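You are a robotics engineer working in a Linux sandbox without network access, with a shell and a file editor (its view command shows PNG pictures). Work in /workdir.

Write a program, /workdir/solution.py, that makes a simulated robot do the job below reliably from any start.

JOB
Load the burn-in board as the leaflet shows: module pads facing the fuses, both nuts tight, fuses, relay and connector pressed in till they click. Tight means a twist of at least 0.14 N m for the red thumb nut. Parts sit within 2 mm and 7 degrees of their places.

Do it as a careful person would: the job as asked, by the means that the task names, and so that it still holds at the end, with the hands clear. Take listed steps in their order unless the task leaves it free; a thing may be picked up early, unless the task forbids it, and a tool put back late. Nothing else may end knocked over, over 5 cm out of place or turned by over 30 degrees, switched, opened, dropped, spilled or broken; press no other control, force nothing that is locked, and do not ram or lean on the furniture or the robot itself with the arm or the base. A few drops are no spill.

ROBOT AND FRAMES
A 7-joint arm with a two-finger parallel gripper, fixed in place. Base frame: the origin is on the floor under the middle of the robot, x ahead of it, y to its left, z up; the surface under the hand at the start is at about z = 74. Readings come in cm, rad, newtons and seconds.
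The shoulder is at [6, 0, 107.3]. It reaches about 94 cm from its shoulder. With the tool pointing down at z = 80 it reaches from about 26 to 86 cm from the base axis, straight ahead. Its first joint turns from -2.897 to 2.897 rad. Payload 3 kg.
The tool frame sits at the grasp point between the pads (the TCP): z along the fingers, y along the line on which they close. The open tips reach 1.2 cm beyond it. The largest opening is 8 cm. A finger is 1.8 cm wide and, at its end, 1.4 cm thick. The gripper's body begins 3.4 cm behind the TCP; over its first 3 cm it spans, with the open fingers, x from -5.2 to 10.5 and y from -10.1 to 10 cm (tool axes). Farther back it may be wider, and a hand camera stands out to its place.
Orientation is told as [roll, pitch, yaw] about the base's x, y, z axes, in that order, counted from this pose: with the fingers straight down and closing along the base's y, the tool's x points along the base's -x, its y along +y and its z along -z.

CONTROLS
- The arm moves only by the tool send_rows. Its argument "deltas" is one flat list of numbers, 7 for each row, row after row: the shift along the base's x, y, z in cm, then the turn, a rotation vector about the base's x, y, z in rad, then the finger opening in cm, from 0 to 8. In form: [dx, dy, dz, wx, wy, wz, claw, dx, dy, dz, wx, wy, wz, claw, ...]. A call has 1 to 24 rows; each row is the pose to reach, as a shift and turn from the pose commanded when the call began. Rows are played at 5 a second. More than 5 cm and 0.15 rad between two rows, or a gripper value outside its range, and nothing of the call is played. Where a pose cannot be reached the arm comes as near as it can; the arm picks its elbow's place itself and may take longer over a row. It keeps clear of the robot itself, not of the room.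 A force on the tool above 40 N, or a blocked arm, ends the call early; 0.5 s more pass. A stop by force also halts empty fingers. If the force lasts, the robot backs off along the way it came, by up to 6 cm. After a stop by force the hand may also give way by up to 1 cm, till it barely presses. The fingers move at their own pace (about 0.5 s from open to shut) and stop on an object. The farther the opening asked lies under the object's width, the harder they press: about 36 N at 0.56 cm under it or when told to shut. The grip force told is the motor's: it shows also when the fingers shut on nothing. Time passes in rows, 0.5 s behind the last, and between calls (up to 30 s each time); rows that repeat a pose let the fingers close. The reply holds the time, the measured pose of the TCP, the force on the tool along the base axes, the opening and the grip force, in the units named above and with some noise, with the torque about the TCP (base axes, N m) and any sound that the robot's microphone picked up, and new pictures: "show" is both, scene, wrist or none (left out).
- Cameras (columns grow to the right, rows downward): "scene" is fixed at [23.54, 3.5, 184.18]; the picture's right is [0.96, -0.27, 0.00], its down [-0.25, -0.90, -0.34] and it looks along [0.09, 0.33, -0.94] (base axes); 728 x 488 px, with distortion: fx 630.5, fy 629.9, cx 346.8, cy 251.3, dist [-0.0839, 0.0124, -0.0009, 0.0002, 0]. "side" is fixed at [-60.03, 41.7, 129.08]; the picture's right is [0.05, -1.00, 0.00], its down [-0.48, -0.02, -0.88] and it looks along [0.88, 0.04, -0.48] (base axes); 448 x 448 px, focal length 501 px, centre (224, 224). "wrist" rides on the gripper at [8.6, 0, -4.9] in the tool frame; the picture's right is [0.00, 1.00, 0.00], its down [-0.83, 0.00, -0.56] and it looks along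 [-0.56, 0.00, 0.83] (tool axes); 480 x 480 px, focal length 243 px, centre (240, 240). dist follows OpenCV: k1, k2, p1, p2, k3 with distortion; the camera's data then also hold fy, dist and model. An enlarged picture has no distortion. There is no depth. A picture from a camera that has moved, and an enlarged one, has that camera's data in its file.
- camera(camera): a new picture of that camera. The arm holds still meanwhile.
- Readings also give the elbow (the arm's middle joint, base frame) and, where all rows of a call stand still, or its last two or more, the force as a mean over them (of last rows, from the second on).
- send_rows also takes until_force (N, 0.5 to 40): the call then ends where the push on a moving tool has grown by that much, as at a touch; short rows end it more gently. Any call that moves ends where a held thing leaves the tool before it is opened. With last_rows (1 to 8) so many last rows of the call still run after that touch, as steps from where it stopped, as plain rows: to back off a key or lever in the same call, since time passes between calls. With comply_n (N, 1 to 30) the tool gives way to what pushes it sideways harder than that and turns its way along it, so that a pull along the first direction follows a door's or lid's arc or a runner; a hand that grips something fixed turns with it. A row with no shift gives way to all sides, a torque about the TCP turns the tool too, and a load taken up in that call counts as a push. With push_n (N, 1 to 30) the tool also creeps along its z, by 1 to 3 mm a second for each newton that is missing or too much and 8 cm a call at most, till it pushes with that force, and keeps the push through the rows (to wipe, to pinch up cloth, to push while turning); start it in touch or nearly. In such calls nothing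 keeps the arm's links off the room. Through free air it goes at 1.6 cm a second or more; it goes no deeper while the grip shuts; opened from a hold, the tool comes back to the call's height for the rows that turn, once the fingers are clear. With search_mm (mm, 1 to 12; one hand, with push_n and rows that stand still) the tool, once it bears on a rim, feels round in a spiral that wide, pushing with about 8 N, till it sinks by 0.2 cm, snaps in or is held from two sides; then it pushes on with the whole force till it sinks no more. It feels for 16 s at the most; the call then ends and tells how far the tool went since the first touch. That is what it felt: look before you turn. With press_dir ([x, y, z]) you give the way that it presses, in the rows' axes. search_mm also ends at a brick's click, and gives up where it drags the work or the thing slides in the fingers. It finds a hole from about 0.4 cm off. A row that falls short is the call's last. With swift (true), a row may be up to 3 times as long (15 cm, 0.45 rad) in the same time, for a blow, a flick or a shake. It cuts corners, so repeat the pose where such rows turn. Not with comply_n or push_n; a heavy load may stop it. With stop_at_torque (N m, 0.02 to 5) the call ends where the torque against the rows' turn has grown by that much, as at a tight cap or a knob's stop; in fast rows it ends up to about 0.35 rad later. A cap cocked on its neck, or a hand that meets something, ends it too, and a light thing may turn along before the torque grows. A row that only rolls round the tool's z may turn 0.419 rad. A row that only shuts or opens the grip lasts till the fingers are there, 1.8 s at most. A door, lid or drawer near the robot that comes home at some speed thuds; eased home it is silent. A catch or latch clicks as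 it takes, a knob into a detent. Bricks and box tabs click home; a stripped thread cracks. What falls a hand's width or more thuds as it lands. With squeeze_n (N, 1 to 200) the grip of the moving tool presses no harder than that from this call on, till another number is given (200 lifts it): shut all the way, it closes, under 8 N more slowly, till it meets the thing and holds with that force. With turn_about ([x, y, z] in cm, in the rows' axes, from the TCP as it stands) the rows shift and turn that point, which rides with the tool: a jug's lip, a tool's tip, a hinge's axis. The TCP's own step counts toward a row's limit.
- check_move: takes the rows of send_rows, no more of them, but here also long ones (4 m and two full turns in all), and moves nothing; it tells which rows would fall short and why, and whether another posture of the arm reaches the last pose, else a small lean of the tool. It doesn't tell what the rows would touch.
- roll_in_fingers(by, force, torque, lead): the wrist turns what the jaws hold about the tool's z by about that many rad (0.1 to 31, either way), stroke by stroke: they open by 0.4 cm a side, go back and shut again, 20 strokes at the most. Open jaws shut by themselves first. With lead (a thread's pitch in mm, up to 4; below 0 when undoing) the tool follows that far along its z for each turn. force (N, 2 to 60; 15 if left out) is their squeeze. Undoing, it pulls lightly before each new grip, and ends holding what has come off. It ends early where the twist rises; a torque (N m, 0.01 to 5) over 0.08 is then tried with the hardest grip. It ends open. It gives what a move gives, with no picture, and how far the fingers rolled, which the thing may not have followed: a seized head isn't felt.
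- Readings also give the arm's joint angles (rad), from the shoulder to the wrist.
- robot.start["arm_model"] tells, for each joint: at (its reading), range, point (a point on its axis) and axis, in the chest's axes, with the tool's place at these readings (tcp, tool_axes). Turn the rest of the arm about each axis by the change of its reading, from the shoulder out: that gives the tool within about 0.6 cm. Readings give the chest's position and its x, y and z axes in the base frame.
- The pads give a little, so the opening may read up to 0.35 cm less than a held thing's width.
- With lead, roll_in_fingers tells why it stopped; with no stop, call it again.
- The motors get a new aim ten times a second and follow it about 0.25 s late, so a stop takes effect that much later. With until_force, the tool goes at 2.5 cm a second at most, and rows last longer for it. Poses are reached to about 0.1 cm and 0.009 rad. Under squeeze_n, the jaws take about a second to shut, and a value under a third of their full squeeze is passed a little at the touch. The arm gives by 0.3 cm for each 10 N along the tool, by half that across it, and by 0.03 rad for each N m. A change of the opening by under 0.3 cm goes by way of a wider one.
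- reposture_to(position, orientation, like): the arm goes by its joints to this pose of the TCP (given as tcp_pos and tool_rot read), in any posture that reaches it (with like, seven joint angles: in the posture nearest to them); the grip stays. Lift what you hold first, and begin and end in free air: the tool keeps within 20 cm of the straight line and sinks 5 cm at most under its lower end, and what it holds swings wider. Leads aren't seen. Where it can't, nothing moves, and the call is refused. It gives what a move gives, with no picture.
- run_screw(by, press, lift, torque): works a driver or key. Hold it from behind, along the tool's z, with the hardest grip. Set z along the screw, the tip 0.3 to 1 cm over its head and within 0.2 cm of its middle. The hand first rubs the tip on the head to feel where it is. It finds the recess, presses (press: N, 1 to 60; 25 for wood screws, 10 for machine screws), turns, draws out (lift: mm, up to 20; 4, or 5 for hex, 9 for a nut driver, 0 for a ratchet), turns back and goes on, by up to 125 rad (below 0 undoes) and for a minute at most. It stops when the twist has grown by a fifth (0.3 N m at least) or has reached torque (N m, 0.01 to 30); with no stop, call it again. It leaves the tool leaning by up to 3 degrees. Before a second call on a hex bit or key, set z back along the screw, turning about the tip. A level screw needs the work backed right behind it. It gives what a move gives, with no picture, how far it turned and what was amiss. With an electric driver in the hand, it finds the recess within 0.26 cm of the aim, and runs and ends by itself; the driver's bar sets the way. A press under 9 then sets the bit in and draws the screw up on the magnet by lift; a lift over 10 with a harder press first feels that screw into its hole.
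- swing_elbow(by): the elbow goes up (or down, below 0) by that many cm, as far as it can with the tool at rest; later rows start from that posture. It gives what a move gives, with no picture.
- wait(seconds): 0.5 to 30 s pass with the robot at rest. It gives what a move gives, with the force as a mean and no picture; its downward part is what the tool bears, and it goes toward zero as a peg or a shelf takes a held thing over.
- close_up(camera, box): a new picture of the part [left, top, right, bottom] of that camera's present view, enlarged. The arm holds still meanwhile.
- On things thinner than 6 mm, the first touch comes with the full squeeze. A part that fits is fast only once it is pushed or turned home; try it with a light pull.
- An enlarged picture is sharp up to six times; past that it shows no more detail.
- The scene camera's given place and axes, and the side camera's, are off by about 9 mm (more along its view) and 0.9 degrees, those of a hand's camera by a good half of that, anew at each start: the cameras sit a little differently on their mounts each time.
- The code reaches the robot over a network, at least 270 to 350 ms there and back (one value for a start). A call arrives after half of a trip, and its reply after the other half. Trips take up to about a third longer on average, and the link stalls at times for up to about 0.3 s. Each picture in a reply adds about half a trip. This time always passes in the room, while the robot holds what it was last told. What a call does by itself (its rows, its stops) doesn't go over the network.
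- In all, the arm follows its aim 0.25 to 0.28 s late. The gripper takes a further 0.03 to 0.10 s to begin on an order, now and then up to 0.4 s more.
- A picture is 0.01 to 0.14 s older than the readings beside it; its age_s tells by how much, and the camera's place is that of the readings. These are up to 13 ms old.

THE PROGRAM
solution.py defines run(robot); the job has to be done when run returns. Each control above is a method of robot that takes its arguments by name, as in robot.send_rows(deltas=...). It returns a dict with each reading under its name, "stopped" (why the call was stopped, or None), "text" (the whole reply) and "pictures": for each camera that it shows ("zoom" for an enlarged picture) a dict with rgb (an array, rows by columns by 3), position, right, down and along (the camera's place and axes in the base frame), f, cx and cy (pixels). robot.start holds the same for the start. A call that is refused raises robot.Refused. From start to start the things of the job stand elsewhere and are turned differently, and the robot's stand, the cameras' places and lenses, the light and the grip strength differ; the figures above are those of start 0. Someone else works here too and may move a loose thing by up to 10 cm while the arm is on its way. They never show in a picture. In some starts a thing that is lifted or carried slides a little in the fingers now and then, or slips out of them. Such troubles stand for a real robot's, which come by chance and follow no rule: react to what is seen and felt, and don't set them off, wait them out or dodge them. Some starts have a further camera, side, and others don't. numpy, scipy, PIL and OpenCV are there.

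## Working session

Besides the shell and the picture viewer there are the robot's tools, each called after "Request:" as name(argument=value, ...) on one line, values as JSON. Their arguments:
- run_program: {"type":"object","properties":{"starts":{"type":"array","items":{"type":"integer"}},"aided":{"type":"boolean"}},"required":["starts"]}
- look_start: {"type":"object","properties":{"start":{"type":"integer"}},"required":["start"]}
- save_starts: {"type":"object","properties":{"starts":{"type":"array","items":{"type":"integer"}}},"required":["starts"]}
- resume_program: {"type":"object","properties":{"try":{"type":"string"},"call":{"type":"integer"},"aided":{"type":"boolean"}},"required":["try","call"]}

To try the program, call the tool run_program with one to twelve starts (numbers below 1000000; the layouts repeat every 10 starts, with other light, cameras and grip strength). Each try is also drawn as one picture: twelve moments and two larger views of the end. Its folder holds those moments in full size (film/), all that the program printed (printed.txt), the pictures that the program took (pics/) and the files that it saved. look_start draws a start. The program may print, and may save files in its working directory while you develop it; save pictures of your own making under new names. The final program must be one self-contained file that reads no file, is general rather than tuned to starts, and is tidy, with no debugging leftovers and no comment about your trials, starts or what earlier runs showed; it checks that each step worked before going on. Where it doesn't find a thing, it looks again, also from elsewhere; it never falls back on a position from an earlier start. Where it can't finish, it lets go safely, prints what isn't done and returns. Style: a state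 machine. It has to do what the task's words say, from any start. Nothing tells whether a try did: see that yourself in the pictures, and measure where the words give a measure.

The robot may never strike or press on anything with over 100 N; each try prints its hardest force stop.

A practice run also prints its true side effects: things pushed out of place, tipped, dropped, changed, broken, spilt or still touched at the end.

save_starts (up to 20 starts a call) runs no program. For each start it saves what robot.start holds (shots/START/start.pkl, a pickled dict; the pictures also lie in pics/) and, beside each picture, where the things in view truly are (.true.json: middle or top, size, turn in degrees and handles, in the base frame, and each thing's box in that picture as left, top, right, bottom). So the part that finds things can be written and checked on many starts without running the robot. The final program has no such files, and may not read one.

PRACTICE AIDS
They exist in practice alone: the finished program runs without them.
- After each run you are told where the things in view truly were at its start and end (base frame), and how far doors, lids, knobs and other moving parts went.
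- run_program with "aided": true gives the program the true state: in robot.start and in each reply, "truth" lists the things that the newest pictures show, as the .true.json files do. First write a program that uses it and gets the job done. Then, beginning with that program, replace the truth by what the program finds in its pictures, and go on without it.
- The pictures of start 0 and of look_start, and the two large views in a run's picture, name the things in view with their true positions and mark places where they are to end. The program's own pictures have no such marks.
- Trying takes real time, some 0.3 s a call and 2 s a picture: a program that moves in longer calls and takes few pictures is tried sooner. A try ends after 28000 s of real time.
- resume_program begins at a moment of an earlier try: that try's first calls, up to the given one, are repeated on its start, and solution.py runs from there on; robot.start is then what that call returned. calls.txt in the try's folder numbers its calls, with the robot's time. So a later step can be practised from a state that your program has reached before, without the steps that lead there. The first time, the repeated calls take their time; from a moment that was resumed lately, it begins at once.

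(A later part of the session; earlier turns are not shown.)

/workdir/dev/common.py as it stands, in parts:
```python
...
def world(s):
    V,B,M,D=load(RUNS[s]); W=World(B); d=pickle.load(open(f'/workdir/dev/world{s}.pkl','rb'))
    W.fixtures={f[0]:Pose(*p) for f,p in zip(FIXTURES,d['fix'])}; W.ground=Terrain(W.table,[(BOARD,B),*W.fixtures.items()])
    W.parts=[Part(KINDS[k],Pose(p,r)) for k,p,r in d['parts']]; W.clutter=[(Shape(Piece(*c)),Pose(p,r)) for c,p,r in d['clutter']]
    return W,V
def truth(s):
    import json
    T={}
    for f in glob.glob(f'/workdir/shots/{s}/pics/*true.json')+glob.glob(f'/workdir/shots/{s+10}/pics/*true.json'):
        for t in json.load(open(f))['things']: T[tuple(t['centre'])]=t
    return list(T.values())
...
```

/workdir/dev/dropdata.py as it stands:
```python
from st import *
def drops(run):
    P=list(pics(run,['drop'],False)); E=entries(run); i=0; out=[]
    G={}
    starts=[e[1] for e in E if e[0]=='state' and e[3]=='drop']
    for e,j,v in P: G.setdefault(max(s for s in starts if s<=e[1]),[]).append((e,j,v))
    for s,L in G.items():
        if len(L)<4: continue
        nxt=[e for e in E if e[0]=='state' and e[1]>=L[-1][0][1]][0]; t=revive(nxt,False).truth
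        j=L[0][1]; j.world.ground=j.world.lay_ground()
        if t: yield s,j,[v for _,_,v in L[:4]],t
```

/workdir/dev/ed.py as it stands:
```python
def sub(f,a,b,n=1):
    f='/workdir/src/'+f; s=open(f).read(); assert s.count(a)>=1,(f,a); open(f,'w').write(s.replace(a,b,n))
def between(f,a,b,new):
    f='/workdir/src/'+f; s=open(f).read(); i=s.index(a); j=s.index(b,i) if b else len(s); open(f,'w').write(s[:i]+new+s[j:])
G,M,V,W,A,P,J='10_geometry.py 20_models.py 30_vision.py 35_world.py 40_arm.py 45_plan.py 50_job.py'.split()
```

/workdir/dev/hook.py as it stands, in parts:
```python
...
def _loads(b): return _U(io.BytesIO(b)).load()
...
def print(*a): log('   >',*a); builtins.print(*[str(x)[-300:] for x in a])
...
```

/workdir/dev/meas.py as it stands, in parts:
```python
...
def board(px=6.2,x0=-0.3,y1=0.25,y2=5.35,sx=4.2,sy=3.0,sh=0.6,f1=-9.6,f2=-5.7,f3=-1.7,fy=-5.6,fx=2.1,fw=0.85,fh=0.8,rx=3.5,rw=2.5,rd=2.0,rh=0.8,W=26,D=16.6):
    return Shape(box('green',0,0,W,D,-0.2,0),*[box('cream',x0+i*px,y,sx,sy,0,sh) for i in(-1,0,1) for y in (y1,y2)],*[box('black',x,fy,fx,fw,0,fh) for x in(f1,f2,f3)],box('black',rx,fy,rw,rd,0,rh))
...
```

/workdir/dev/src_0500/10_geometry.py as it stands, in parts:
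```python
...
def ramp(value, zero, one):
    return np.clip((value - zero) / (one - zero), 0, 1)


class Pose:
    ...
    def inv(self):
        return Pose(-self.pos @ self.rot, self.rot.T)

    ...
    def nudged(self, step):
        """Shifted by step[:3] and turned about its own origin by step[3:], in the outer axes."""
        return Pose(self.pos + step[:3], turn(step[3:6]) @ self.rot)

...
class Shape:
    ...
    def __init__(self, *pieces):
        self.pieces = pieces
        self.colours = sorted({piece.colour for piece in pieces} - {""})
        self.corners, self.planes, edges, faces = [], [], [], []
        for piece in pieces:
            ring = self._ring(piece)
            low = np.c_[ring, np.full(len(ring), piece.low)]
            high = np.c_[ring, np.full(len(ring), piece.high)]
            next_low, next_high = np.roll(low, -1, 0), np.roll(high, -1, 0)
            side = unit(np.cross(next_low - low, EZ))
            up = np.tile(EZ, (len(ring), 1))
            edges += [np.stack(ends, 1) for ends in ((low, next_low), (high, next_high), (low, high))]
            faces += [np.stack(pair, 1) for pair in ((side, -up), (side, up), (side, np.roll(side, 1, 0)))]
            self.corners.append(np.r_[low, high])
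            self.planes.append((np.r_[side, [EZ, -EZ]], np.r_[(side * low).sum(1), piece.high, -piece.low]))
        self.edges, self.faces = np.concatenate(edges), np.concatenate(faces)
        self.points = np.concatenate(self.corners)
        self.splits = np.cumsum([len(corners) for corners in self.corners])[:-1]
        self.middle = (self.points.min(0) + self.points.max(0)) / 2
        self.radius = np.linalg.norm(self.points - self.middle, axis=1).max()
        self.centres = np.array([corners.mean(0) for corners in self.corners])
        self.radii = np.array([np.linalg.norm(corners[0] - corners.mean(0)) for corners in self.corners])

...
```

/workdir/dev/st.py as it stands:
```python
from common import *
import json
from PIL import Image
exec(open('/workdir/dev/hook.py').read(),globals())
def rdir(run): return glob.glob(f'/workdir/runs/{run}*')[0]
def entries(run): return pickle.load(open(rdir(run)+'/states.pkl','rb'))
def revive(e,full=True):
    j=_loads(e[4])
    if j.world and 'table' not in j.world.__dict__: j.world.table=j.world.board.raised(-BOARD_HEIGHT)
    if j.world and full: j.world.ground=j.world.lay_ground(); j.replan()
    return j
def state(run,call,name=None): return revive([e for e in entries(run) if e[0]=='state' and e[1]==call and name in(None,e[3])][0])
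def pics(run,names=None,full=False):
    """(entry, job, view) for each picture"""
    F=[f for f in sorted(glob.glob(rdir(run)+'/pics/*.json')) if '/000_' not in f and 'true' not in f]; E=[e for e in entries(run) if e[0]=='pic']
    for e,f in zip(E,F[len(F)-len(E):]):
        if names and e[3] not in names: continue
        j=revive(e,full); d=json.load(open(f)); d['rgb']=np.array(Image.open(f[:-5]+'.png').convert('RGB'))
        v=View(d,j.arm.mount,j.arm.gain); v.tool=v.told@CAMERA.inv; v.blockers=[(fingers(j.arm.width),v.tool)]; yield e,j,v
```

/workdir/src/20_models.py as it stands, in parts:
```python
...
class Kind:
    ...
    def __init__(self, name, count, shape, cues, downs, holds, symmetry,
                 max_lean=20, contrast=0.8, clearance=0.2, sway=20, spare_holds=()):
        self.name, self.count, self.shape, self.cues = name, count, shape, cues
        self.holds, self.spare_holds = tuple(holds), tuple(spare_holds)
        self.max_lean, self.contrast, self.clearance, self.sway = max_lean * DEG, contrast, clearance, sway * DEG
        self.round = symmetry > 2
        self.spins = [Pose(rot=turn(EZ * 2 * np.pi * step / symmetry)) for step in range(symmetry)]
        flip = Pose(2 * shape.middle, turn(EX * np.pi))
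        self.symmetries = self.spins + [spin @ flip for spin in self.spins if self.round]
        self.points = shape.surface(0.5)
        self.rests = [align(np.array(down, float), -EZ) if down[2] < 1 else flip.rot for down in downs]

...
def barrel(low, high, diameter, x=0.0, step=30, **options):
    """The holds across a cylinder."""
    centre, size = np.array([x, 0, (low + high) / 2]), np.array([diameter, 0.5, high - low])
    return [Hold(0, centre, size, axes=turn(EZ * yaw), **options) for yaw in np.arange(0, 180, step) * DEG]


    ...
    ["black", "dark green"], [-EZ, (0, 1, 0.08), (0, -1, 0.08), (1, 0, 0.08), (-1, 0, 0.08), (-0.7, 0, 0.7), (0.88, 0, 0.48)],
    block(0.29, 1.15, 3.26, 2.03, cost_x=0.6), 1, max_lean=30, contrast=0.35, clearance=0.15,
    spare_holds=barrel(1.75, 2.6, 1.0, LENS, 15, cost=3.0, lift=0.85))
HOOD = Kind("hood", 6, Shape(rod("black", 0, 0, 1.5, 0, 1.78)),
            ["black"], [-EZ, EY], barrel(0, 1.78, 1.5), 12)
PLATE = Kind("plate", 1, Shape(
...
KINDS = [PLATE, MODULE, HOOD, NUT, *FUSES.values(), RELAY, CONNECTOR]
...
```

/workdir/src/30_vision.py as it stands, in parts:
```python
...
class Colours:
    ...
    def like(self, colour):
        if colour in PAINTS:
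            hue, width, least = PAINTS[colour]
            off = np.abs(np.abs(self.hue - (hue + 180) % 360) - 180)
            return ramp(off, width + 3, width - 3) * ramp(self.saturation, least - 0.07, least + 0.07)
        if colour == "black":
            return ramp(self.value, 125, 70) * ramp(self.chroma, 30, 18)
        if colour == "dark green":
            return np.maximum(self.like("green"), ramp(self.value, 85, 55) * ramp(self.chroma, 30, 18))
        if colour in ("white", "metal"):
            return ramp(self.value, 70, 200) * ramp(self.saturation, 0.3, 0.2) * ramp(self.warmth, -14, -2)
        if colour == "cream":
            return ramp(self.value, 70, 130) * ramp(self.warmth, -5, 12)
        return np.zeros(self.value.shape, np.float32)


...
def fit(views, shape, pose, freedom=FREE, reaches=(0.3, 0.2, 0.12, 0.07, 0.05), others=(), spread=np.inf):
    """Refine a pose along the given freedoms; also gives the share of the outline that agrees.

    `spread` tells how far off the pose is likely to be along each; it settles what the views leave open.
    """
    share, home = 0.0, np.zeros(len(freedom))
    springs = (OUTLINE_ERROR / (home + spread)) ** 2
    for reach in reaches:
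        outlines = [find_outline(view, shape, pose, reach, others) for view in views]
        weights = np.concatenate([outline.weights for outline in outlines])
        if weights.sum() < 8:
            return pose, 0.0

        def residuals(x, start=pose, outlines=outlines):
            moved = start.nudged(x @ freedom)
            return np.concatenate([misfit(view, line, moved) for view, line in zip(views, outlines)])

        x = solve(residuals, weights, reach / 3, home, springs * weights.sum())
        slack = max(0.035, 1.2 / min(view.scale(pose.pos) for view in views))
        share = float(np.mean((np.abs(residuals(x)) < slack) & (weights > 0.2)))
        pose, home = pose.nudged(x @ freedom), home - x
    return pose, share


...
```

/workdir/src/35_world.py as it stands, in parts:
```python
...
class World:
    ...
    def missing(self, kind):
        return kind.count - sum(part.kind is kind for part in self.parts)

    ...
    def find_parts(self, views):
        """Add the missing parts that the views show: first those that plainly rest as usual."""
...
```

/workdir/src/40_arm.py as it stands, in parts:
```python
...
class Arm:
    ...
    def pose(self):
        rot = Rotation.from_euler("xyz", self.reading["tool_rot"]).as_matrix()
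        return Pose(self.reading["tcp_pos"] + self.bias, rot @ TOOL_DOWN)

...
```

```bash
cd /workdir/dev; python3 - <<'E'
from ed import *
sub(V,'ramp(self.value, 125, 70) * ramp(self.chroma, 30, 18)','ramp(self.value, 112, 48) * ramp(self.chroma, 30, 18)')
sub(G,'''        self.corners, self.planes, edges, faces = [], [], [], []
''','''        self.round = all(piece.round and piece.x == piece.y == 0 for piece in pieces)
        self.corners, self.planes, edges, faces = [], [], [], []
''')
sub(V,'''        def residuals(x, start=pose, outlines=outlines):
            moved = start.nudged(x @ freedom)
''','''        spin = np.r_[0, 0, 0, pose.rot[:, 2]] * shape.round
        moves = freedom - np.outer(freedom @ spin, spin)

        def residuals(x, start=pose, moves=moves, outlines=outlines):
            moved = start.nudged(x @ moves)
''')
sub(V,'pose, home = pose.nudged(x @ freedom), home - x','pose, home = pose.nudged(x @ moves), home - x')
sub(M,'self.round = symmetry > 2','self.round = shape.round')
sub(M,'max_lean=30, contrast=0.35','max_lean=30, contrast=0.32')
sub(M,'barrel(0, 1.78, 1.5), 12)','barrel(0, 1.78, 1.5), 12, contrast=0.72)')
E
grep -n "Shape" hook.py | head -3
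python3 - <<'E'
import re
s=open('/workdir/dev/st.py').read()
s=s.replace("    j=_loads(e[4])\n","    j=_loads(e[4])\n    if j.world:\n        for sh,_ in j.world.clutter: sh.round=False\n")
open('/workdir/dev/st.py','w').write(s)
E
cat > t40.py <<'E'
# survey detection on recorded runs against truth
from st import *
import time
for run in sys.argv[1:]:
    s=int(rdir(run).split('start')[-1])%10
    P=list(pics(run,['survey']))[:11]; j=state(run,P[-1][0][1],'choose'); W=j.world; V=[v for _,_,v in P]
    old=W.parts; W.parts=[]; t=time.time(); M={}
    orig=W.sightings
    def sg(*a):
        for m,p in orig(*a): p.merit=m; yield m,p
    W.sightings=sg; W.find_parts(V); T=truth(s); out=[]
    for p in W.parts:
        d=min([np.linalg.norm(p.middle-x['centre']) for x in T if p.kind.name.split()[0] in x['name']],default=-1)
        out.append(f"{p.kind.name[:3]}{p.merit:.2f}"+(f" FALSE{(W.board.inv@p.middle).round()}" if d>1 else f"(d{d:.1f})" if d>.3 else ''))
    print(run,s,round(time.time()-t),[k.name for k in KINDS if W.missing(k)],' '.join(out))
E
(python3 t40.py 016 018 019 > /tmp/a.txt &) ; python3 t40.py 020 021 022 023; python3 t39.py "[(112,48)]"; cat /tmp/a.txt
```

```text
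2:_G={id(o):(n,) for n,o in list(globals().items()) if isinstance(o,(Shape,Kind))}
16:        if type(o).__name__ in('Pose','Part','World','Arm','Job','Kinematics','Shape','Move','Hold') and not isinstance(o,type):
020 6 18 ['module'] pla0.98 hoo1.16 hoo1.10 hoo1.09 hoo1.09 red1.02 FALSE[ 39. -12.  -1.] ora1.00 rel1.00 hoo0.92 nut0.91 mod0.88 nut0.88 hoo0.83 mod0.81 pur0.77 con0.75 mod0.74 mod0.67 mod0.56
021 0 14 [] pla0.92 hoo1.18 hoo1.18 hoo1.11 hoo1.07 rel1.07 nut1.04 nut1.02 hoo1.01 hoo0.98 mod0.94 red0.92 FALSE[-10. -13.  -1.] ora0.81 con0.80 mod0.77 mod0.75 mod0.75 pur0.74 mod0.58 mod0.56
022 0 15 ['module'] pla0.96 hoo1.16 hoo1.13 hoo1.13 hoo1.09 hoo1.08 rel1.08 hoo1.07 red1.05 FALSE[-10. -13.  -1.] nut1.05 nut1.03 pur0.84 ora0.82 con0.80 mod0.76 mod0.69 mod0.68 mod0.50
023 6 11 ['module'] pla0.98 hoo1.18 hoo1.15 hoo1.13 red1.09 FALSE[ 39. -12.  -1.] ora1.05 hoo1.05 hoo1.04 hoo1.02 nut0.94 mod0.92 rel0.91 nut0.87 mod0.84 mod0.80 con0.78 pur0.65 mod0.61 mod0.60
112 48 .98(0.05) .90 .84 .92 .84 .88(0.06) .94(0.05) .91 .98 .86(0.11) .80(0.06) .80(0.05) .07(1.11) .16(0.48) .86(0.07) .97(0.04) .74 .93(0.06) .84(0.10) .53 .69(0.15) .87 .00(0.06) .96(0.09) .93 .00(0.06) .00 .90 .79(0.04) .00 .99 .99(0.06) .99(0.07) .98 .90 .90 .96 .86 .30(0.06) .94 .00
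    0.89/0.00 0.47/0.00 0.63/0.00 0.53/0.00 0.48/0.00 0.62/0.00 0.60/0.00 0.88/0.16 0.87/0.00 0.67/0.00 0.54/0.00 0.44/0.00 0.67/0.14
016 7 8 [] pla0.81 hoo1.19 hoo1.17 hoo1.15 pur1.05 hoo1.02 hoo0.96 ora0.91 rel0.90 hoo0.88 nut0.87 mod0.85 red0.82 FALSE[39. -5. -1.] nut0.76 mod0.73 mod0.68 mod0.67 con0.67 mod0.66 mod0.66
018 8 17 ['module'] pla0.89 hoo1.12 rel1.11 pur1.10 hoo1.05 hoo1.03 hoo1.00 nut0.99 ora0.93 red0.86 FALSE[ 29. -11.  -1.] hoo0.86 mod0.84 nut0.81 mod0.79 con0.67 mod0.66 hoo0.61 mod0.60
019 8 20 ['module'] pla1.00 hoo1.11 pur1.09 hoo1.09 hoo1.09 rel1.07 nut1.04 ora1.00 hoo0.99 mod0.89 hoo0.87 red0.85 FALSE[ 29. -11.  -1.] mod0.85 nut0.83 con0.67 mod0.61 mod0.56 hoo0.54 mod0.51
```

```bash
cd /workdir && ls && wc -l src/*
```

```text
dev
pics
runs
shots
solution.py
src
start0
   204 src/10_geometry.py
   236 src/20_models.py
   338 src/30_vision.py
   270 src/35_world.py
   206 src/40_arm.py
   195 src/45_plan.py
   572 src/50_job.py
  2021 total
```

```bash
cd /workdir && cat src/10_geometry* src/20_models*
```

```text
"""Load the burn-in board: modules, hoods, plate, nuts, fuses, relay and connector.

Lengths are in cm, angles in rad, forces in N.  The hand camera is calibrated on the board and
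the fingers; every part is then found by fitting a small solid model to close-ups, checked in the
hand, set in by feel and checked in its place.  The job runs as a state machine (class Job).
"""
from collections import namedtuple
from functools import lru_cache

import cv2
import numpy as np
from scipy.optimize import least_squares
from scipy.spatial.transform import Rotation

# ------------------------------------------------------------------------------------ geometry

EX, EY, EZ = np.eye(3)
DEG = np.pi / 180


def turn(vector):
    """The rotation matrix of a rotation vector."""
    return cv2.Rodrigues(np.asarray(vector, float))[0]


def turn_vector(rot):
    return Rotation.from_matrix(rot).as_rotvec()


def unit(vector):
    return vector / np.maximum(np.linalg.norm(vector, axis=-1, keepdims=True), 1e-9)


def angle_between(a, b):
    return float(np.arccos(np.clip(unit(a) @ unit(b), -1, 1)))


def align(a, b):
    """The smallest rotation that takes direction a to direction b."""
    return turn(unit(np.cross(a, b)) * angle_between(a, b))


def heading(vector):
    return float(np.arctan2(vector[1], vector[0]))


def tilt(rot):
    """How far a frame's z leans from straight up."""
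    return angle_between(rot[:, 2], EZ)


def ramp(value, zero, one):
    return np.clip((value - zero) / (one - zero), 0, 1)


class Pose:
    """A rigid transform; `pose @ x` takes another pose, a point or rows of points."""

    def __init__(self, pos=(0, 0, 0), rot=None):
        self.pos = np.array(pos, float)
        self.rot = np.eye(3) if rot is None else np.array(rot, float)

    def __matmul__(self, other):
        if isinstance(other, Pose):
            return Pose(self.pos + self.rot @ other.pos, self.rot @ other.rot)
        return np.asarray(other, float) @ self.rot.T + self.pos

    @property
    def inv(self):
        return Pose(-self.pos @ self.rot, self.rot.T)

    def shifted(self, shift):
        return Pose(self.pos + shift, self.rot)

    def raised(self, height):
        return self.shifted(EZ * height)

    def nudged(self, step):
        """Shifted by step[:3] and turned about its own origin by step[3:], in the outer axes."""
        return Pose(self.pos + step[:3], turn(step[3:6]) @ self.rot)

    def swung(self, rot, point):
        """Turned by rot about a point."""
        return Pose(point + rot @ (self.pos - point), rot @ self.rot)

    def step_to(self, other):
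        return np.r_[other.pos - self.pos, turn_vector(other.rot @ self.rot.T)]


def flat_pose(x, y, z, yaw=0.0):
    return Pose((x, y, z), turn(EZ * yaw))


Piece = namedtuple("Piece", "colour x y half_x half_y low high round")


def box(colour, x, y, size_x, size_y, low, high):
    return Piece(colour, x, y, size_x / 2, size_y / 2, low, high, False)


def rod(colour, x, y, diameter, low, high):
    return Piece(colour, x, y, diameter / 2, diameter / 2, low, high, True)


class Shape:
    """A rigid thing made of upright boxes and rods, each of one colour."""

    SIDES = 32

    def __init__(self, *pieces):
        self.pieces = pieces
        self.colours = sorted({piece.colour for piece in pieces} - {""})
        self.round = all(piece.round and piece.x == piece.y == 0 for piece in pieces)
        self.corners, self.planes, edges, faces = [], [], [], []
        for piece in pieces:
            ring = self._ring(piece)
            low = np.c_[ring, np.full(len(ring), piece.low)]
            high = np.c_[ring, np.full(len(ring), piece.high)]
            next_low, next_high = np.roll(low, -1, 0), np.roll(high, -1, 0)
            side = unit(np.cross(next_low - low, EZ))
            up = np.tile(EZ, (len(ring), 1))
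            edges += [np.stack(ends, 1) for ends in ((low, next_low), (high, next_high), (low, high))]
            faces += [np.stack(pair, 1) for pair in ((side, -up), (side, up), (side, np.roll(side, 1, 0)))]
            self.corners.append(np.r_[low, high])
            self.planes.append((np.r_[side, [EZ, -EZ]], np.r_[(side * low).sum(1), piece.high, -piece.low]))
        self.edges, self.faces = np.concatenate(edges), np.concatenate(faces)
        self.points = np.concatenate(self.corners)
        self.splits = np.cumsum([len(corners) for corners in self.corners])[:-1]
        self.middle = (self.points.min(0) + self.points.max(0)) / 2
        self.radius = np.linalg.norm(self.points - self.middle, axis=1).max()
        self.centres = np.array([corners.mean(0) for corners in self.corners])
        self.radii = np.array([np.linalg.norm(corners[0] - corners.mean(0)) for corners in self.corners])

    def _ring(self, piece):
        if piece.round:
            around = np.arange(self.SIDES) * 2 * np.pi / self.SIDES
            ring = np.c_[np.cos(around), np.sin(around)]
        else:
            ring = np.array([(1, -1), (1, 1), (-1, 1), (-1, -1)])
        return ring * (piece.half_x, piece.half_y) + (piece.x, piece.y)

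    def contour(self, eye, spacing):
        """Evenly spaced (edge, fraction) samples of the pieces' outlines as seen from eye."""
        facing = np.einsum("efk,ek->ef", self.faces, eye - self.edges[:, 0]) > 0
        edges = np.flatnonzero(facing[:, 0] != facing[:, 1])
        lengths = np.linalg.norm(self.edges[edges, 1] - self.edges[edges, 0], axis=1)
        ends = np.cumsum(lengths)
        along = np.arange(spacing / 2, ends[-1], spacing)
        which = np.searchsorted(ends, along)
        return edges[which], 1 - (ends[which] - along) / lengths[which]

    def on_edges(self, edges, fractions):
        start, end = self.edges[edges, 0], self.edges[edges, 1]
        return start + (end - start) * fractions[:, None]

    def entry(self, index, origins, rays):
        """How far along each ray a piece begins; infinite where the ray misses it."""
        normals, offsets = self.planes[index]
        slope = rays @ normals.T
        slope[np.abs(slope) < 1e-9] = 1e-9
        crossing = (offsets - origins @ normals.T) / slope
        enter = np.where(slope < 0, crossing, 0).max(-1)
        return np.where(enter < np.where(slope > 0, crossing, np.inf).min(-1), enter, np.inf)

    def cast(self, eye, rays):
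        """For each ray the distance to the first piece that it meets, and that piece's colour."""
        nearest = np.full(len(rays), np.inf)
        colours = np.full(len(rays), "", object)
        offsets = self.centres - eye
        passing = (offsets ** 2).sum(1) - np.maximum(rays @ offsets.T, 0).max(0, initial=0) ** 2
        for index in np.flatnonzero(passing < self.radii ** 2):
            enter = self.entry(index, eye, rays)
            first = enter < nearest
            nearest[first], colours[first] = enter[first], self.pieces[index].colour
        return nearest, colours

    def surface(self, spacing):
        """Points all over the pieces' surfaces."""
        found = []
        for piece, centre in zip(self.pieces, self.centres):
            half = np.array([piece.half_x, piece.half_y, (piece.high - piece.low) / 2])
            steps = [np.linspace(-1, 1, int(np.ceil(2 * size / spacing)) + 1) for size in half]
            grid = np.stack(np.meshgrid(*steps), -1).reshape(-1, 3)
            grid = grid[np.abs(grid).max(1) == 1]
            if piece.round:
                grid[:, :2] = unit(grid[:, :2]) * np.abs(grid[:, :2]).max(1, keepdims=True)
            found.append(centre + grid * half)
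        return np.concatenate(found)

    def distance(self, points):
        """How far the points, in the shape's own frame, lie outside it (below 0 inside)."""
        nearest = np.full(len(points), np.inf)
        for piece in self.pieces:
            dx, dy = np.abs(points[:, 0] - piece.x), np.abs(points[:, 1] - piece.y)
            dz = np.maximum(piece.low - points[:, 2], points[:, 2] - piece.high)
            if piece.round:
                gaps = np.c_[np.hypot(dx, dy) - piece.half_x, dz]
            else:
                gaps = np.c_[dx - piece.half_x, dy - piece.half_y, dz]
            outside = np.linalg.norm(np.maximum(gaps, 0), axis=1)
            nearest = np.minimum(nearest, outside + np.minimum(gaps.max(1), 0))
        return nearest


# -------------------------------------------------------------------------------------- models
# The board's frame lies in the middle of its top: x to the right, y away from the fuses.
# A part's frame lies in the middle of its foot, turned as the leaflet shows it on the board.

TABLE_GUESS = 74.0
BOARD_HEIGHT = 1.42
TABLE_FRONT = -22.5  # the y beyond which the table has ended
SOCKETS = [(x, y) for y in (5.4, 0.2) for x in (-6.6, -0.4, 5.8)]
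STUD_ROW = 2.8
STUDS = [(-10.8, STUD_ROW), (10.8, STUD_ROW)]
FUSE_HOLDERS = {"purple": -9.8, "orange": -5.8, "red": -1.8}
RELAY_HOLDER, LOOP_HOLDER, HOLDER_ROW = 3.6, 9.2, -5.6
PLATE_FOOT, PLATE_TOP, STUD_TOP = 3.77, 4.27, 5.48
LENS = 0.35  # how far a module's lens sits off its middle
TIP, PAD = 1.2, 1.8  # from the TCP to the finger tips, and the side of a finger's square pad

BOARD = Shape(
    box("", 0, 0, 26.8, 17.2, -BOARD_HEIGHT, -0.25),
    box("green", 0, 0, 26.18, 16.57, -0.25, 0),
    *[box("cream", x, y, 4.1, 2.92, 0, 0.69) for x, y in SOCKETS],
    *[box("black", x, HOLDER_ROW, 2.2, 0.88, 0, 0.87) for x in FUSE_HOLDERS.values()],
    box("black", RELAY_HOLDER, HOLDER_ROW, 2.65, 2.06, 0, 0.8),
    box("green", LOOP_HOLDER, HOLDER_ROW, 3.0, 1.28, 0, 0.9),
    *[rod("", x, y, 1.1, 0, 0.5) for x, y in STUDS],
    *[rod("", x, y, 0.6, 0.5, STUD_TOP) for x, y in STUDS])


def frame(colour, x, y, size_x, size_y, wall, low, high):
    """Four walls round a rectangle of the given outer size."""
    return [*(box(colour, x + side * (size_x - wall) / 2, y, wall, size_y, low, high) for side in (-1, 1)),
            *(box(colour, x, y + side * (size_y - wall) / 2, size_x, wall, low, high) for side in (-1, 1))]


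def tray(size_x, *fittings):
    return Shape(box("", 0, 0, size_x, 26, 0, 0.5), *frame("", 0, 0, size_x, 26, 0.4, 0.5, 1.0), LABEL, *fittings)


LABEL = box("yellow", 0, -11.9, 6.2, 1.0, 0.5, 0.51)
LEFT_TRAY = tray(
    19.6,
    *[wall for x in (-5.8, 0, 5.8) for y in (4.0, 9.2) for wall in frame("black", x, y, 4, 2.8, 0.18, 0.5, 0.78)],
    *[rod("black", x, y, 0.96, 0.5, 1.0) for x in (-5.8, 0, 5.8) for y in (-2.2, -7.6)])
RIGHT_TRAY = tray(
    26.2,
    *[box("black", x, -2.2, 2.14, 0.82, 0.5, 1.33) for x in (-9.2, -4.2, 0.8)],
    box("black", 7.2, -2.2, 2.5, 1.9, 0.5, 1.37), box("black", 7.2, -8, 3.1, 1.4, 0.5, 1.38),
    *[rod("black", x, -8, 0.48, 0.5, 1.0) for x in (-8, -1.6)],
    *[box("black", x, 7.7, 0.78, 6.55, 0.5, 1.4) for x in (-7, 7)])
LEAFLET = Shape(box("cream", 0, 15, 42, 30, -0.3, 0))
LEAFLET_FOOT = Shape(box("cream", 0, 1.5, 42, 3, -0.3, 0))

# What stands round the board, the piece of it to look for, and about where to begin looking.
FIXTURES = [(LEFT_TRAY, LEFT_TRAY, Pose((-25.5, -1.5, -BOARD_HEIGHT))),
            (RIGHT_TRAY, RIGHT_TRAY, Pose((29, -1.5, -BOARD_HEIGHT))),
            (LEAFLET, LEAFLET_FOOT, Pose((2, 17, 0.55 - BOARD_HEIGHT), turn(EX * 60.3 * DEG)))]


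class Hold:
    """A block of a part that the pads can bear on, closing along one of its axes, at some cost.

    With `axes` of its own it is a mere strip: down the side of a cylinder, or from corner to corner.
    `give` is how far the fingers may close beyond its width, `lift` how far over its centre the pads go.
    """

    def __init__(self, axis, centre, size, cost=0.0, axes=None, give=0.45, lift=0.0):
        self.strip = axes is not None
        axes = axes.T if self.strip else np.eye(3)
        self.axis, self.across, self.centre, self.width = axes[axis], axes[axis - 1], centre, size[axis]
        self.cost, self.give, self.aim = cost, give, centre + EZ * lift
        steps = [[0] if index == axis else np.linspace(-0.46, 0.46, 12) for index in range(3)]
        self.face = centre + np.stack(np.meshgrid(*steps), -1).reshape(-1, 3) * size @ axes
        self.area = np.prod(size) / self.width

    def cover(self, tool):
        """The share of its face that lies between the pads, for a tool pose in the part's frame."""
        local = tool.inv @ self.face
        return np.mean((np.abs(local[:, 0]) < PAD / 2) & (np.abs(local[:, 2] - TIP + PAD / 2) < PAD / 2))


class Kind:
    """A kind of part: how it looks, how it can lie and how it can be held.

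    `cues` are the colours that give it away, `downs` its directions that can point down when it
    rests (the usual one first), `symmetry` how often in a turn it looks the same, `max_lean` the
    most that the hand may lean when it sets the part in, `contrast` how well it usually stands out,
    `clearance` the room to leave under the finger tips, `sway` how far it may lean when it is let go.
    `spare_holds` serve only to bring it to a better place.
    """

    def __init__(self, name, count, shape, cues, downs, holds, symmetry,
                 max_lean=20, contrast=0.8, clearance=0.2, sway=20, spare_holds=()):
        self.name, self.count, self.shape, self.cues = name, count, shape, cues
        self.holds, self.spare_holds = tuple(holds), tuple(spare_holds)
        self.max_lean, self.contrast, self.clearance, self.sway = max_lean * DEG, contrast, clearance, sway * DEG
        self.round = shape.round
        self.spins = [Pose(rot=turn(EZ * 2 * np.pi * step / symmetry)) for step in range(symmetry)]
        flip = Pose(2 * shape.middle, turn(EX * np.pi))
        self.symmetries = self.spins + [spin @ flip for spin in self.spins if self.round]
        self.points = shape.surface(0.5)
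        self.rests = [align(np.array(down, float), -EZ) if down[2] < 1 else flip.rot for down in downs]

    def resting(self, rot, point):
        """The pose, turned as rot, that rests on a point with its middle over it."""
        middle = rot @ self.shape.middle
        return Pose(point - np.r_[middle[:2], (self.shape.points @ rot[2]).min()], rot)

    def swayed(self, pose, rot):
        """A resting pose tipped over by a rotation, so that it still touches the same surface."""
        return self.resting(rot @ pose.rot, np.r_[(pose @ self.shape.middle)[:2], (pose @ self.shape.points)[:, 2].min()])

    def yaws(self, rest, step):
        """The yaws that make a difference to the part in a rest."""
        upright = abs(rest[2, 2]) > 0.99
        span = 2 * np.pi / len(self.spins) if upright else np.pi if self.round else 2 * np.pi
        return [0.0] if upright and self.round else np.arange(0, span - 0.01, step)

    def squared(self, pose, along):
        """A round part's pose spun so that its x is level, and `along` if the part stands on end."""
        if not self.round:
            return pose
        axis = pose.rot[:, 2] * np.copysign(1, pose.rot[2, 2])
        level = unit(np.cross(EZ, axis) if axis[2] < 0.98 else along - axis * (axis @ along))
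        rot = np.c_[level, np.cross(axis, level), axis]
        return Pose(pose @ self.shape.middle - rot @ self.shape.middle, rot)

    def rough_holds(self, pose):
        """Level holds from corner to corner: good enough to lift the part out of a tight spot."""
        holds, points = [], self.shape.surface(0.15)
        for yaw in np.arange(0, 180, 15) * DEG:
            axes = pose.rot.T @ turn(EZ * yaw)
            local = points @ axes
            ends = [local[side * local[:, 0] > (side * local[:, 0]).max() - 0.1] for side in (-1, 1)]
            size = np.abs(ends[1].mean(0) - ends[0].mean(0))
            if size[1:].max() < 1.1:
                size = np.array([np.ptp(local[:, 0]), size[1] + 0.1, size[2] + min(np.ptp(end[:, 2]) for end in ends) + 0.05])
                centre = axes @ (ends[0].mean(0) + ends[1].mean(0)) / 2
                holds.append(Hold(0, centre, size, 2 + size[1], axes, give=size[0] / 2))
        return tuple(holds)

    def difference(self, a, b):
        """How far two poses lie apart, in cm and rad, for all that can be seen of the part."""
        shift = np.linalg.norm(a @ self.shape.middle - b @ self.shape.middle)
        if self.round:
            return shift, float(np.arccos(min(abs(a.rot[:, 2] @ b.rot[:, 2]), 1)))
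        return shift, min(np.linalg.norm((a @ same).step_to(b)[3:]) for same in self.symmetries)


def block(low, high, size_x, size_y, cost_x=0.0, cost_y=0.0):
    """The holds across a block; a cost of None leaves one out."""
    centre, size = EZ * (low + high) / 2, np.array([size_x, size_y, high - low])
    return [Hold(axis, centre, size, cost) for axis, cost in enumerate((cost_x, cost_y)) if cost is not None]


def barrel(low, high, diameter, x=0.0, step=30, **options):
    """The holds across a cylinder."""
    centre, size = np.array([x, 0, (low + high) / 2]), np.array([diameter, 0.5, high - low])
    return [Hold(0, centre, size, axes=turn(EZ * yaw), **options) for yaw in np.arange(0, 180, step) * DEG]


ANY_FACE = [-EZ, EY, EX, EZ]


def fuse(colour):
    shape = Shape(box("metal", 0, 0, 1.43, 0.2, 0, 0.64), box(colour, 0, 0, 1.89, 0.46, 0.64, 1.88))
    lengthwise = Hold(2, EZ * 0.94, np.array([1.43, 0.4, 1.88]), 2.0)
    return Kind(f"{colour} fuse", 1, shape, [colour], [EY, EX, EZ], [*block(0.64, 1.88, 1.89, 0.46), lengthwise], 2,
                contrast=0.6, clearance=0.02, sway=35)


MODULE = Kind("module", 6, Shape(
    box("dark green", 0, 0, 3.39, 2.17, 0, 0.29), box("white", 0, 0, 3.26, 2.03, 0.29, 1.15),
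    box("dark green", -1.055, -0.49, 0.97, 0.83, 1.15, 1.19), box("black", 1.43, 0.29, 0.35, 0.78, 1.15, 1.29),
    rod("black", LENS, 0, 1.6, 1.15, 1.43), rod("metal", LENS, 0, 1.6, 1.43, 1.65),
    rod("black", LENS, 0, 1.48, 1.65, 1.71), rod("black", LENS, 0, 1.0, 1.71, 2.61)),
    ["black", "dark green"], [-EZ, (0, 1, 0.08), (0, -1, 0.08), (1, 0, 0.08), (-1, 0, 0.08), (-0.7, 0, 0.7), (0.88, 0, 0.48)],
    block(0.29, 1.15, 3.26, 2.03, cost_x=0.6), 1, max_lean=30, contrast=0.32, clearance=0.15,
    spare_holds=barrel(1.75, 2.6, 1.0, LENS, 15, cost=3.0, lift=0.85))
HOOD = Kind("hood", 6, Shape(rod("black", 0, 0, 1.5, 0, 1.78)),
            ["black"], [-EZ, EY], barrel(0, 1.78, 1.5), 12, contrast=0.72)
PLATE = Kind("plate", 1, Shape(
    box("blue", 0, 0, 24, 7.8, 0, 0.5), box("black", 0, 0, 8.9, 1.28, 0.5, 2.15),
    *[rod("black", x, y, 0.76, 0.49, 0.501) for x in (-6.2, 0, 6.2) for y in (-2.6, 2.6)],
    *[rod("black", x, 0, 0.68, 0.49, 0.501) for x in (-10.8, 10.8)]),
    ["blue"], [-EZ], block(1.5, 2.15, 8.9, 1.28, cost_x=None), 2, contrast=0.6)
NUT = Kind("nut", 2, Shape(rod("red", 0, 0, 2.21, 0.075, 1.35), rod("red", 0, 0, 2.06, 0, 1.425),
                           rod("metal", 0, 0, 0.67, -0.001, 1.426)),
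           ["red"], [-EZ, EY], barrel(0, 1.4, 2.2), 12)
FUSES = {colour: fuse(colour) for colour in FUSE_HOLDERS}
RELAY = Kind("relay", 1, Shape(box("black", 0, 0, 1.55, 1.05, 0, 0.73), box("yellow", 0, 0, 2.54, 1.92, 0.73, 3.19)),
             ["yellow"], ANY_FACE, block(0.73, 3.19, 2.54, 1.92), 2, sway=6)
CONNECTOR = Kind("connector", 1, Shape(box("green", 0, 0, 2.36, 0.63, 0, 0.85),
                                       box("green", 0, 0, 2.96, 1.33, 0.85, 2.6),
                                       *[rod("metal", x, 0, 0.32, 2.6, 2.601) for x in (-1, -0.5, 0, 0.5, 1)]),
                 ["green"], ANY_FACE, block(0.85, 2.6, 2.96, 1.33), 2, sway=3)
KINDS = [PLATE, MODULE, HOOD, NUT, *FUSES.values(), RELAY, CONNECTOR]
COVERED_BOARD = Shape(*BOARD.pieces, *[
    piece._replace(y=piece.y + STUD_ROW, low=piece.low + PLATE_FOOT, high=piece.high + PLATE_FOOT)
    for piece in PLATE.shape.pieces])


# A place on the board: the part's pose there, how far above that it meets the mouth, from which
# height on it has surely gone in, and whether it has to be pressed home.
Slot = namedtuple("Slot", "name kind pose depth entered clicks", defaults=[False])
# A turn of a nut up to a torque.  The plate rocks on the hoods, so the nuts are drawn up in turns.
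Twist = namedtuple("Twist", "name nut torque")
TIGHT = 0.22  # N m, with a margin over the 0.14 that the job asks for
STEPS = [
    *[Slot(f"module {number}", MODULE, Pose((x, y, 0.28)), 0.41, 0.2) for number, (x, y) in enumerate(SOCKETS, 1)],
    *[Slot(f"hood {number}", HOOD, Pose((x + LENS, y, 1.99)), 0.9, 0.3) for number, (x, y) in enumerate(SOCKETS, 1)],
    Slot("plate", PLATE, Pose((0, STUD_ROW, PLATE_FOOT)), STUD_TOP - PLATE_FOOT, 0.4),
    Slot("nut 1", NUT, Pose((*STUDS[0], PLATE_TOP)), STUD_TOP - PLATE_TOP, 0.9), Twist("running nut 1 down", "nut 1", 0),
    Slot("nut 2", NUT, Pose((*STUDS[1], PLATE_TOP)), STUD_TOP - PLATE_TOP, 0.9), Twist("running nut 2 down", "nut 2", 0.1),
    Twist("tightening nut 1", "nut 1", TIGHT), Twist("tightening nut 2", "nut 2", TIGHT),
    *[Slot(f"{colour} fuse", FUSES[colour], Pose((x, HOLDER_ROW, 0.23)), 0.64, 0.45, True)
      for colour, x in FUSE_HOLDERS.items()],
    Slot("relay", RELAY, Pose((RELAY_HOLDER, HOLDER_ROW, 0.07)), 0.73, 0.5, True),
    Slot("connector", CONNECTOR, Pose((LOOP_HOLDER, HOLDER_ROW, 0.05)), 0.85, 0.6, True)]


# A fuse that lies flat is pinched by its top end and swung upright round the plate's front edge.
# Its pivot, the tool's pose in its frame, and the pivot's way as (y, z) from the lower rim of that edge.
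PIVOT = np.array([0, 0, 1.44])
PINCH = Pose((0, 0.99, 1.9), np.c_[EZ, -EX, -EY])
PLATE_EDGE = np.array([-3.15, -1.1, PLATE_FOOT])
SWING = [(-2.2, 1.0), (-2.2, -0.4), (-1.05, -0.4), (-0.95, 0.3), (-0.65, 1.15), (0.1, 1.65), (-1.0, 1.7)]
SWING_SLIP = np.array([0.3, 0, 0.3])  # about how far the pivot slides between the pads meanwhile


def fingers(width):
    """The two fingers, in the tool's frame, at a given opening."""
    return Shape(*[piece for side in (-1, 1) for piece in (
        box("", 0, side * (width / 2 + 0.7), PAD, 1.4, TIP - PAD, TIP),
        box("", 0, side * (width / 2 + 1.4), 2.0, 1.2, -1.6, -0.6),
        box("", 0, side * (width / 2 + 2.0), 2.2, 1.5, -3.4, -1.6))])
```

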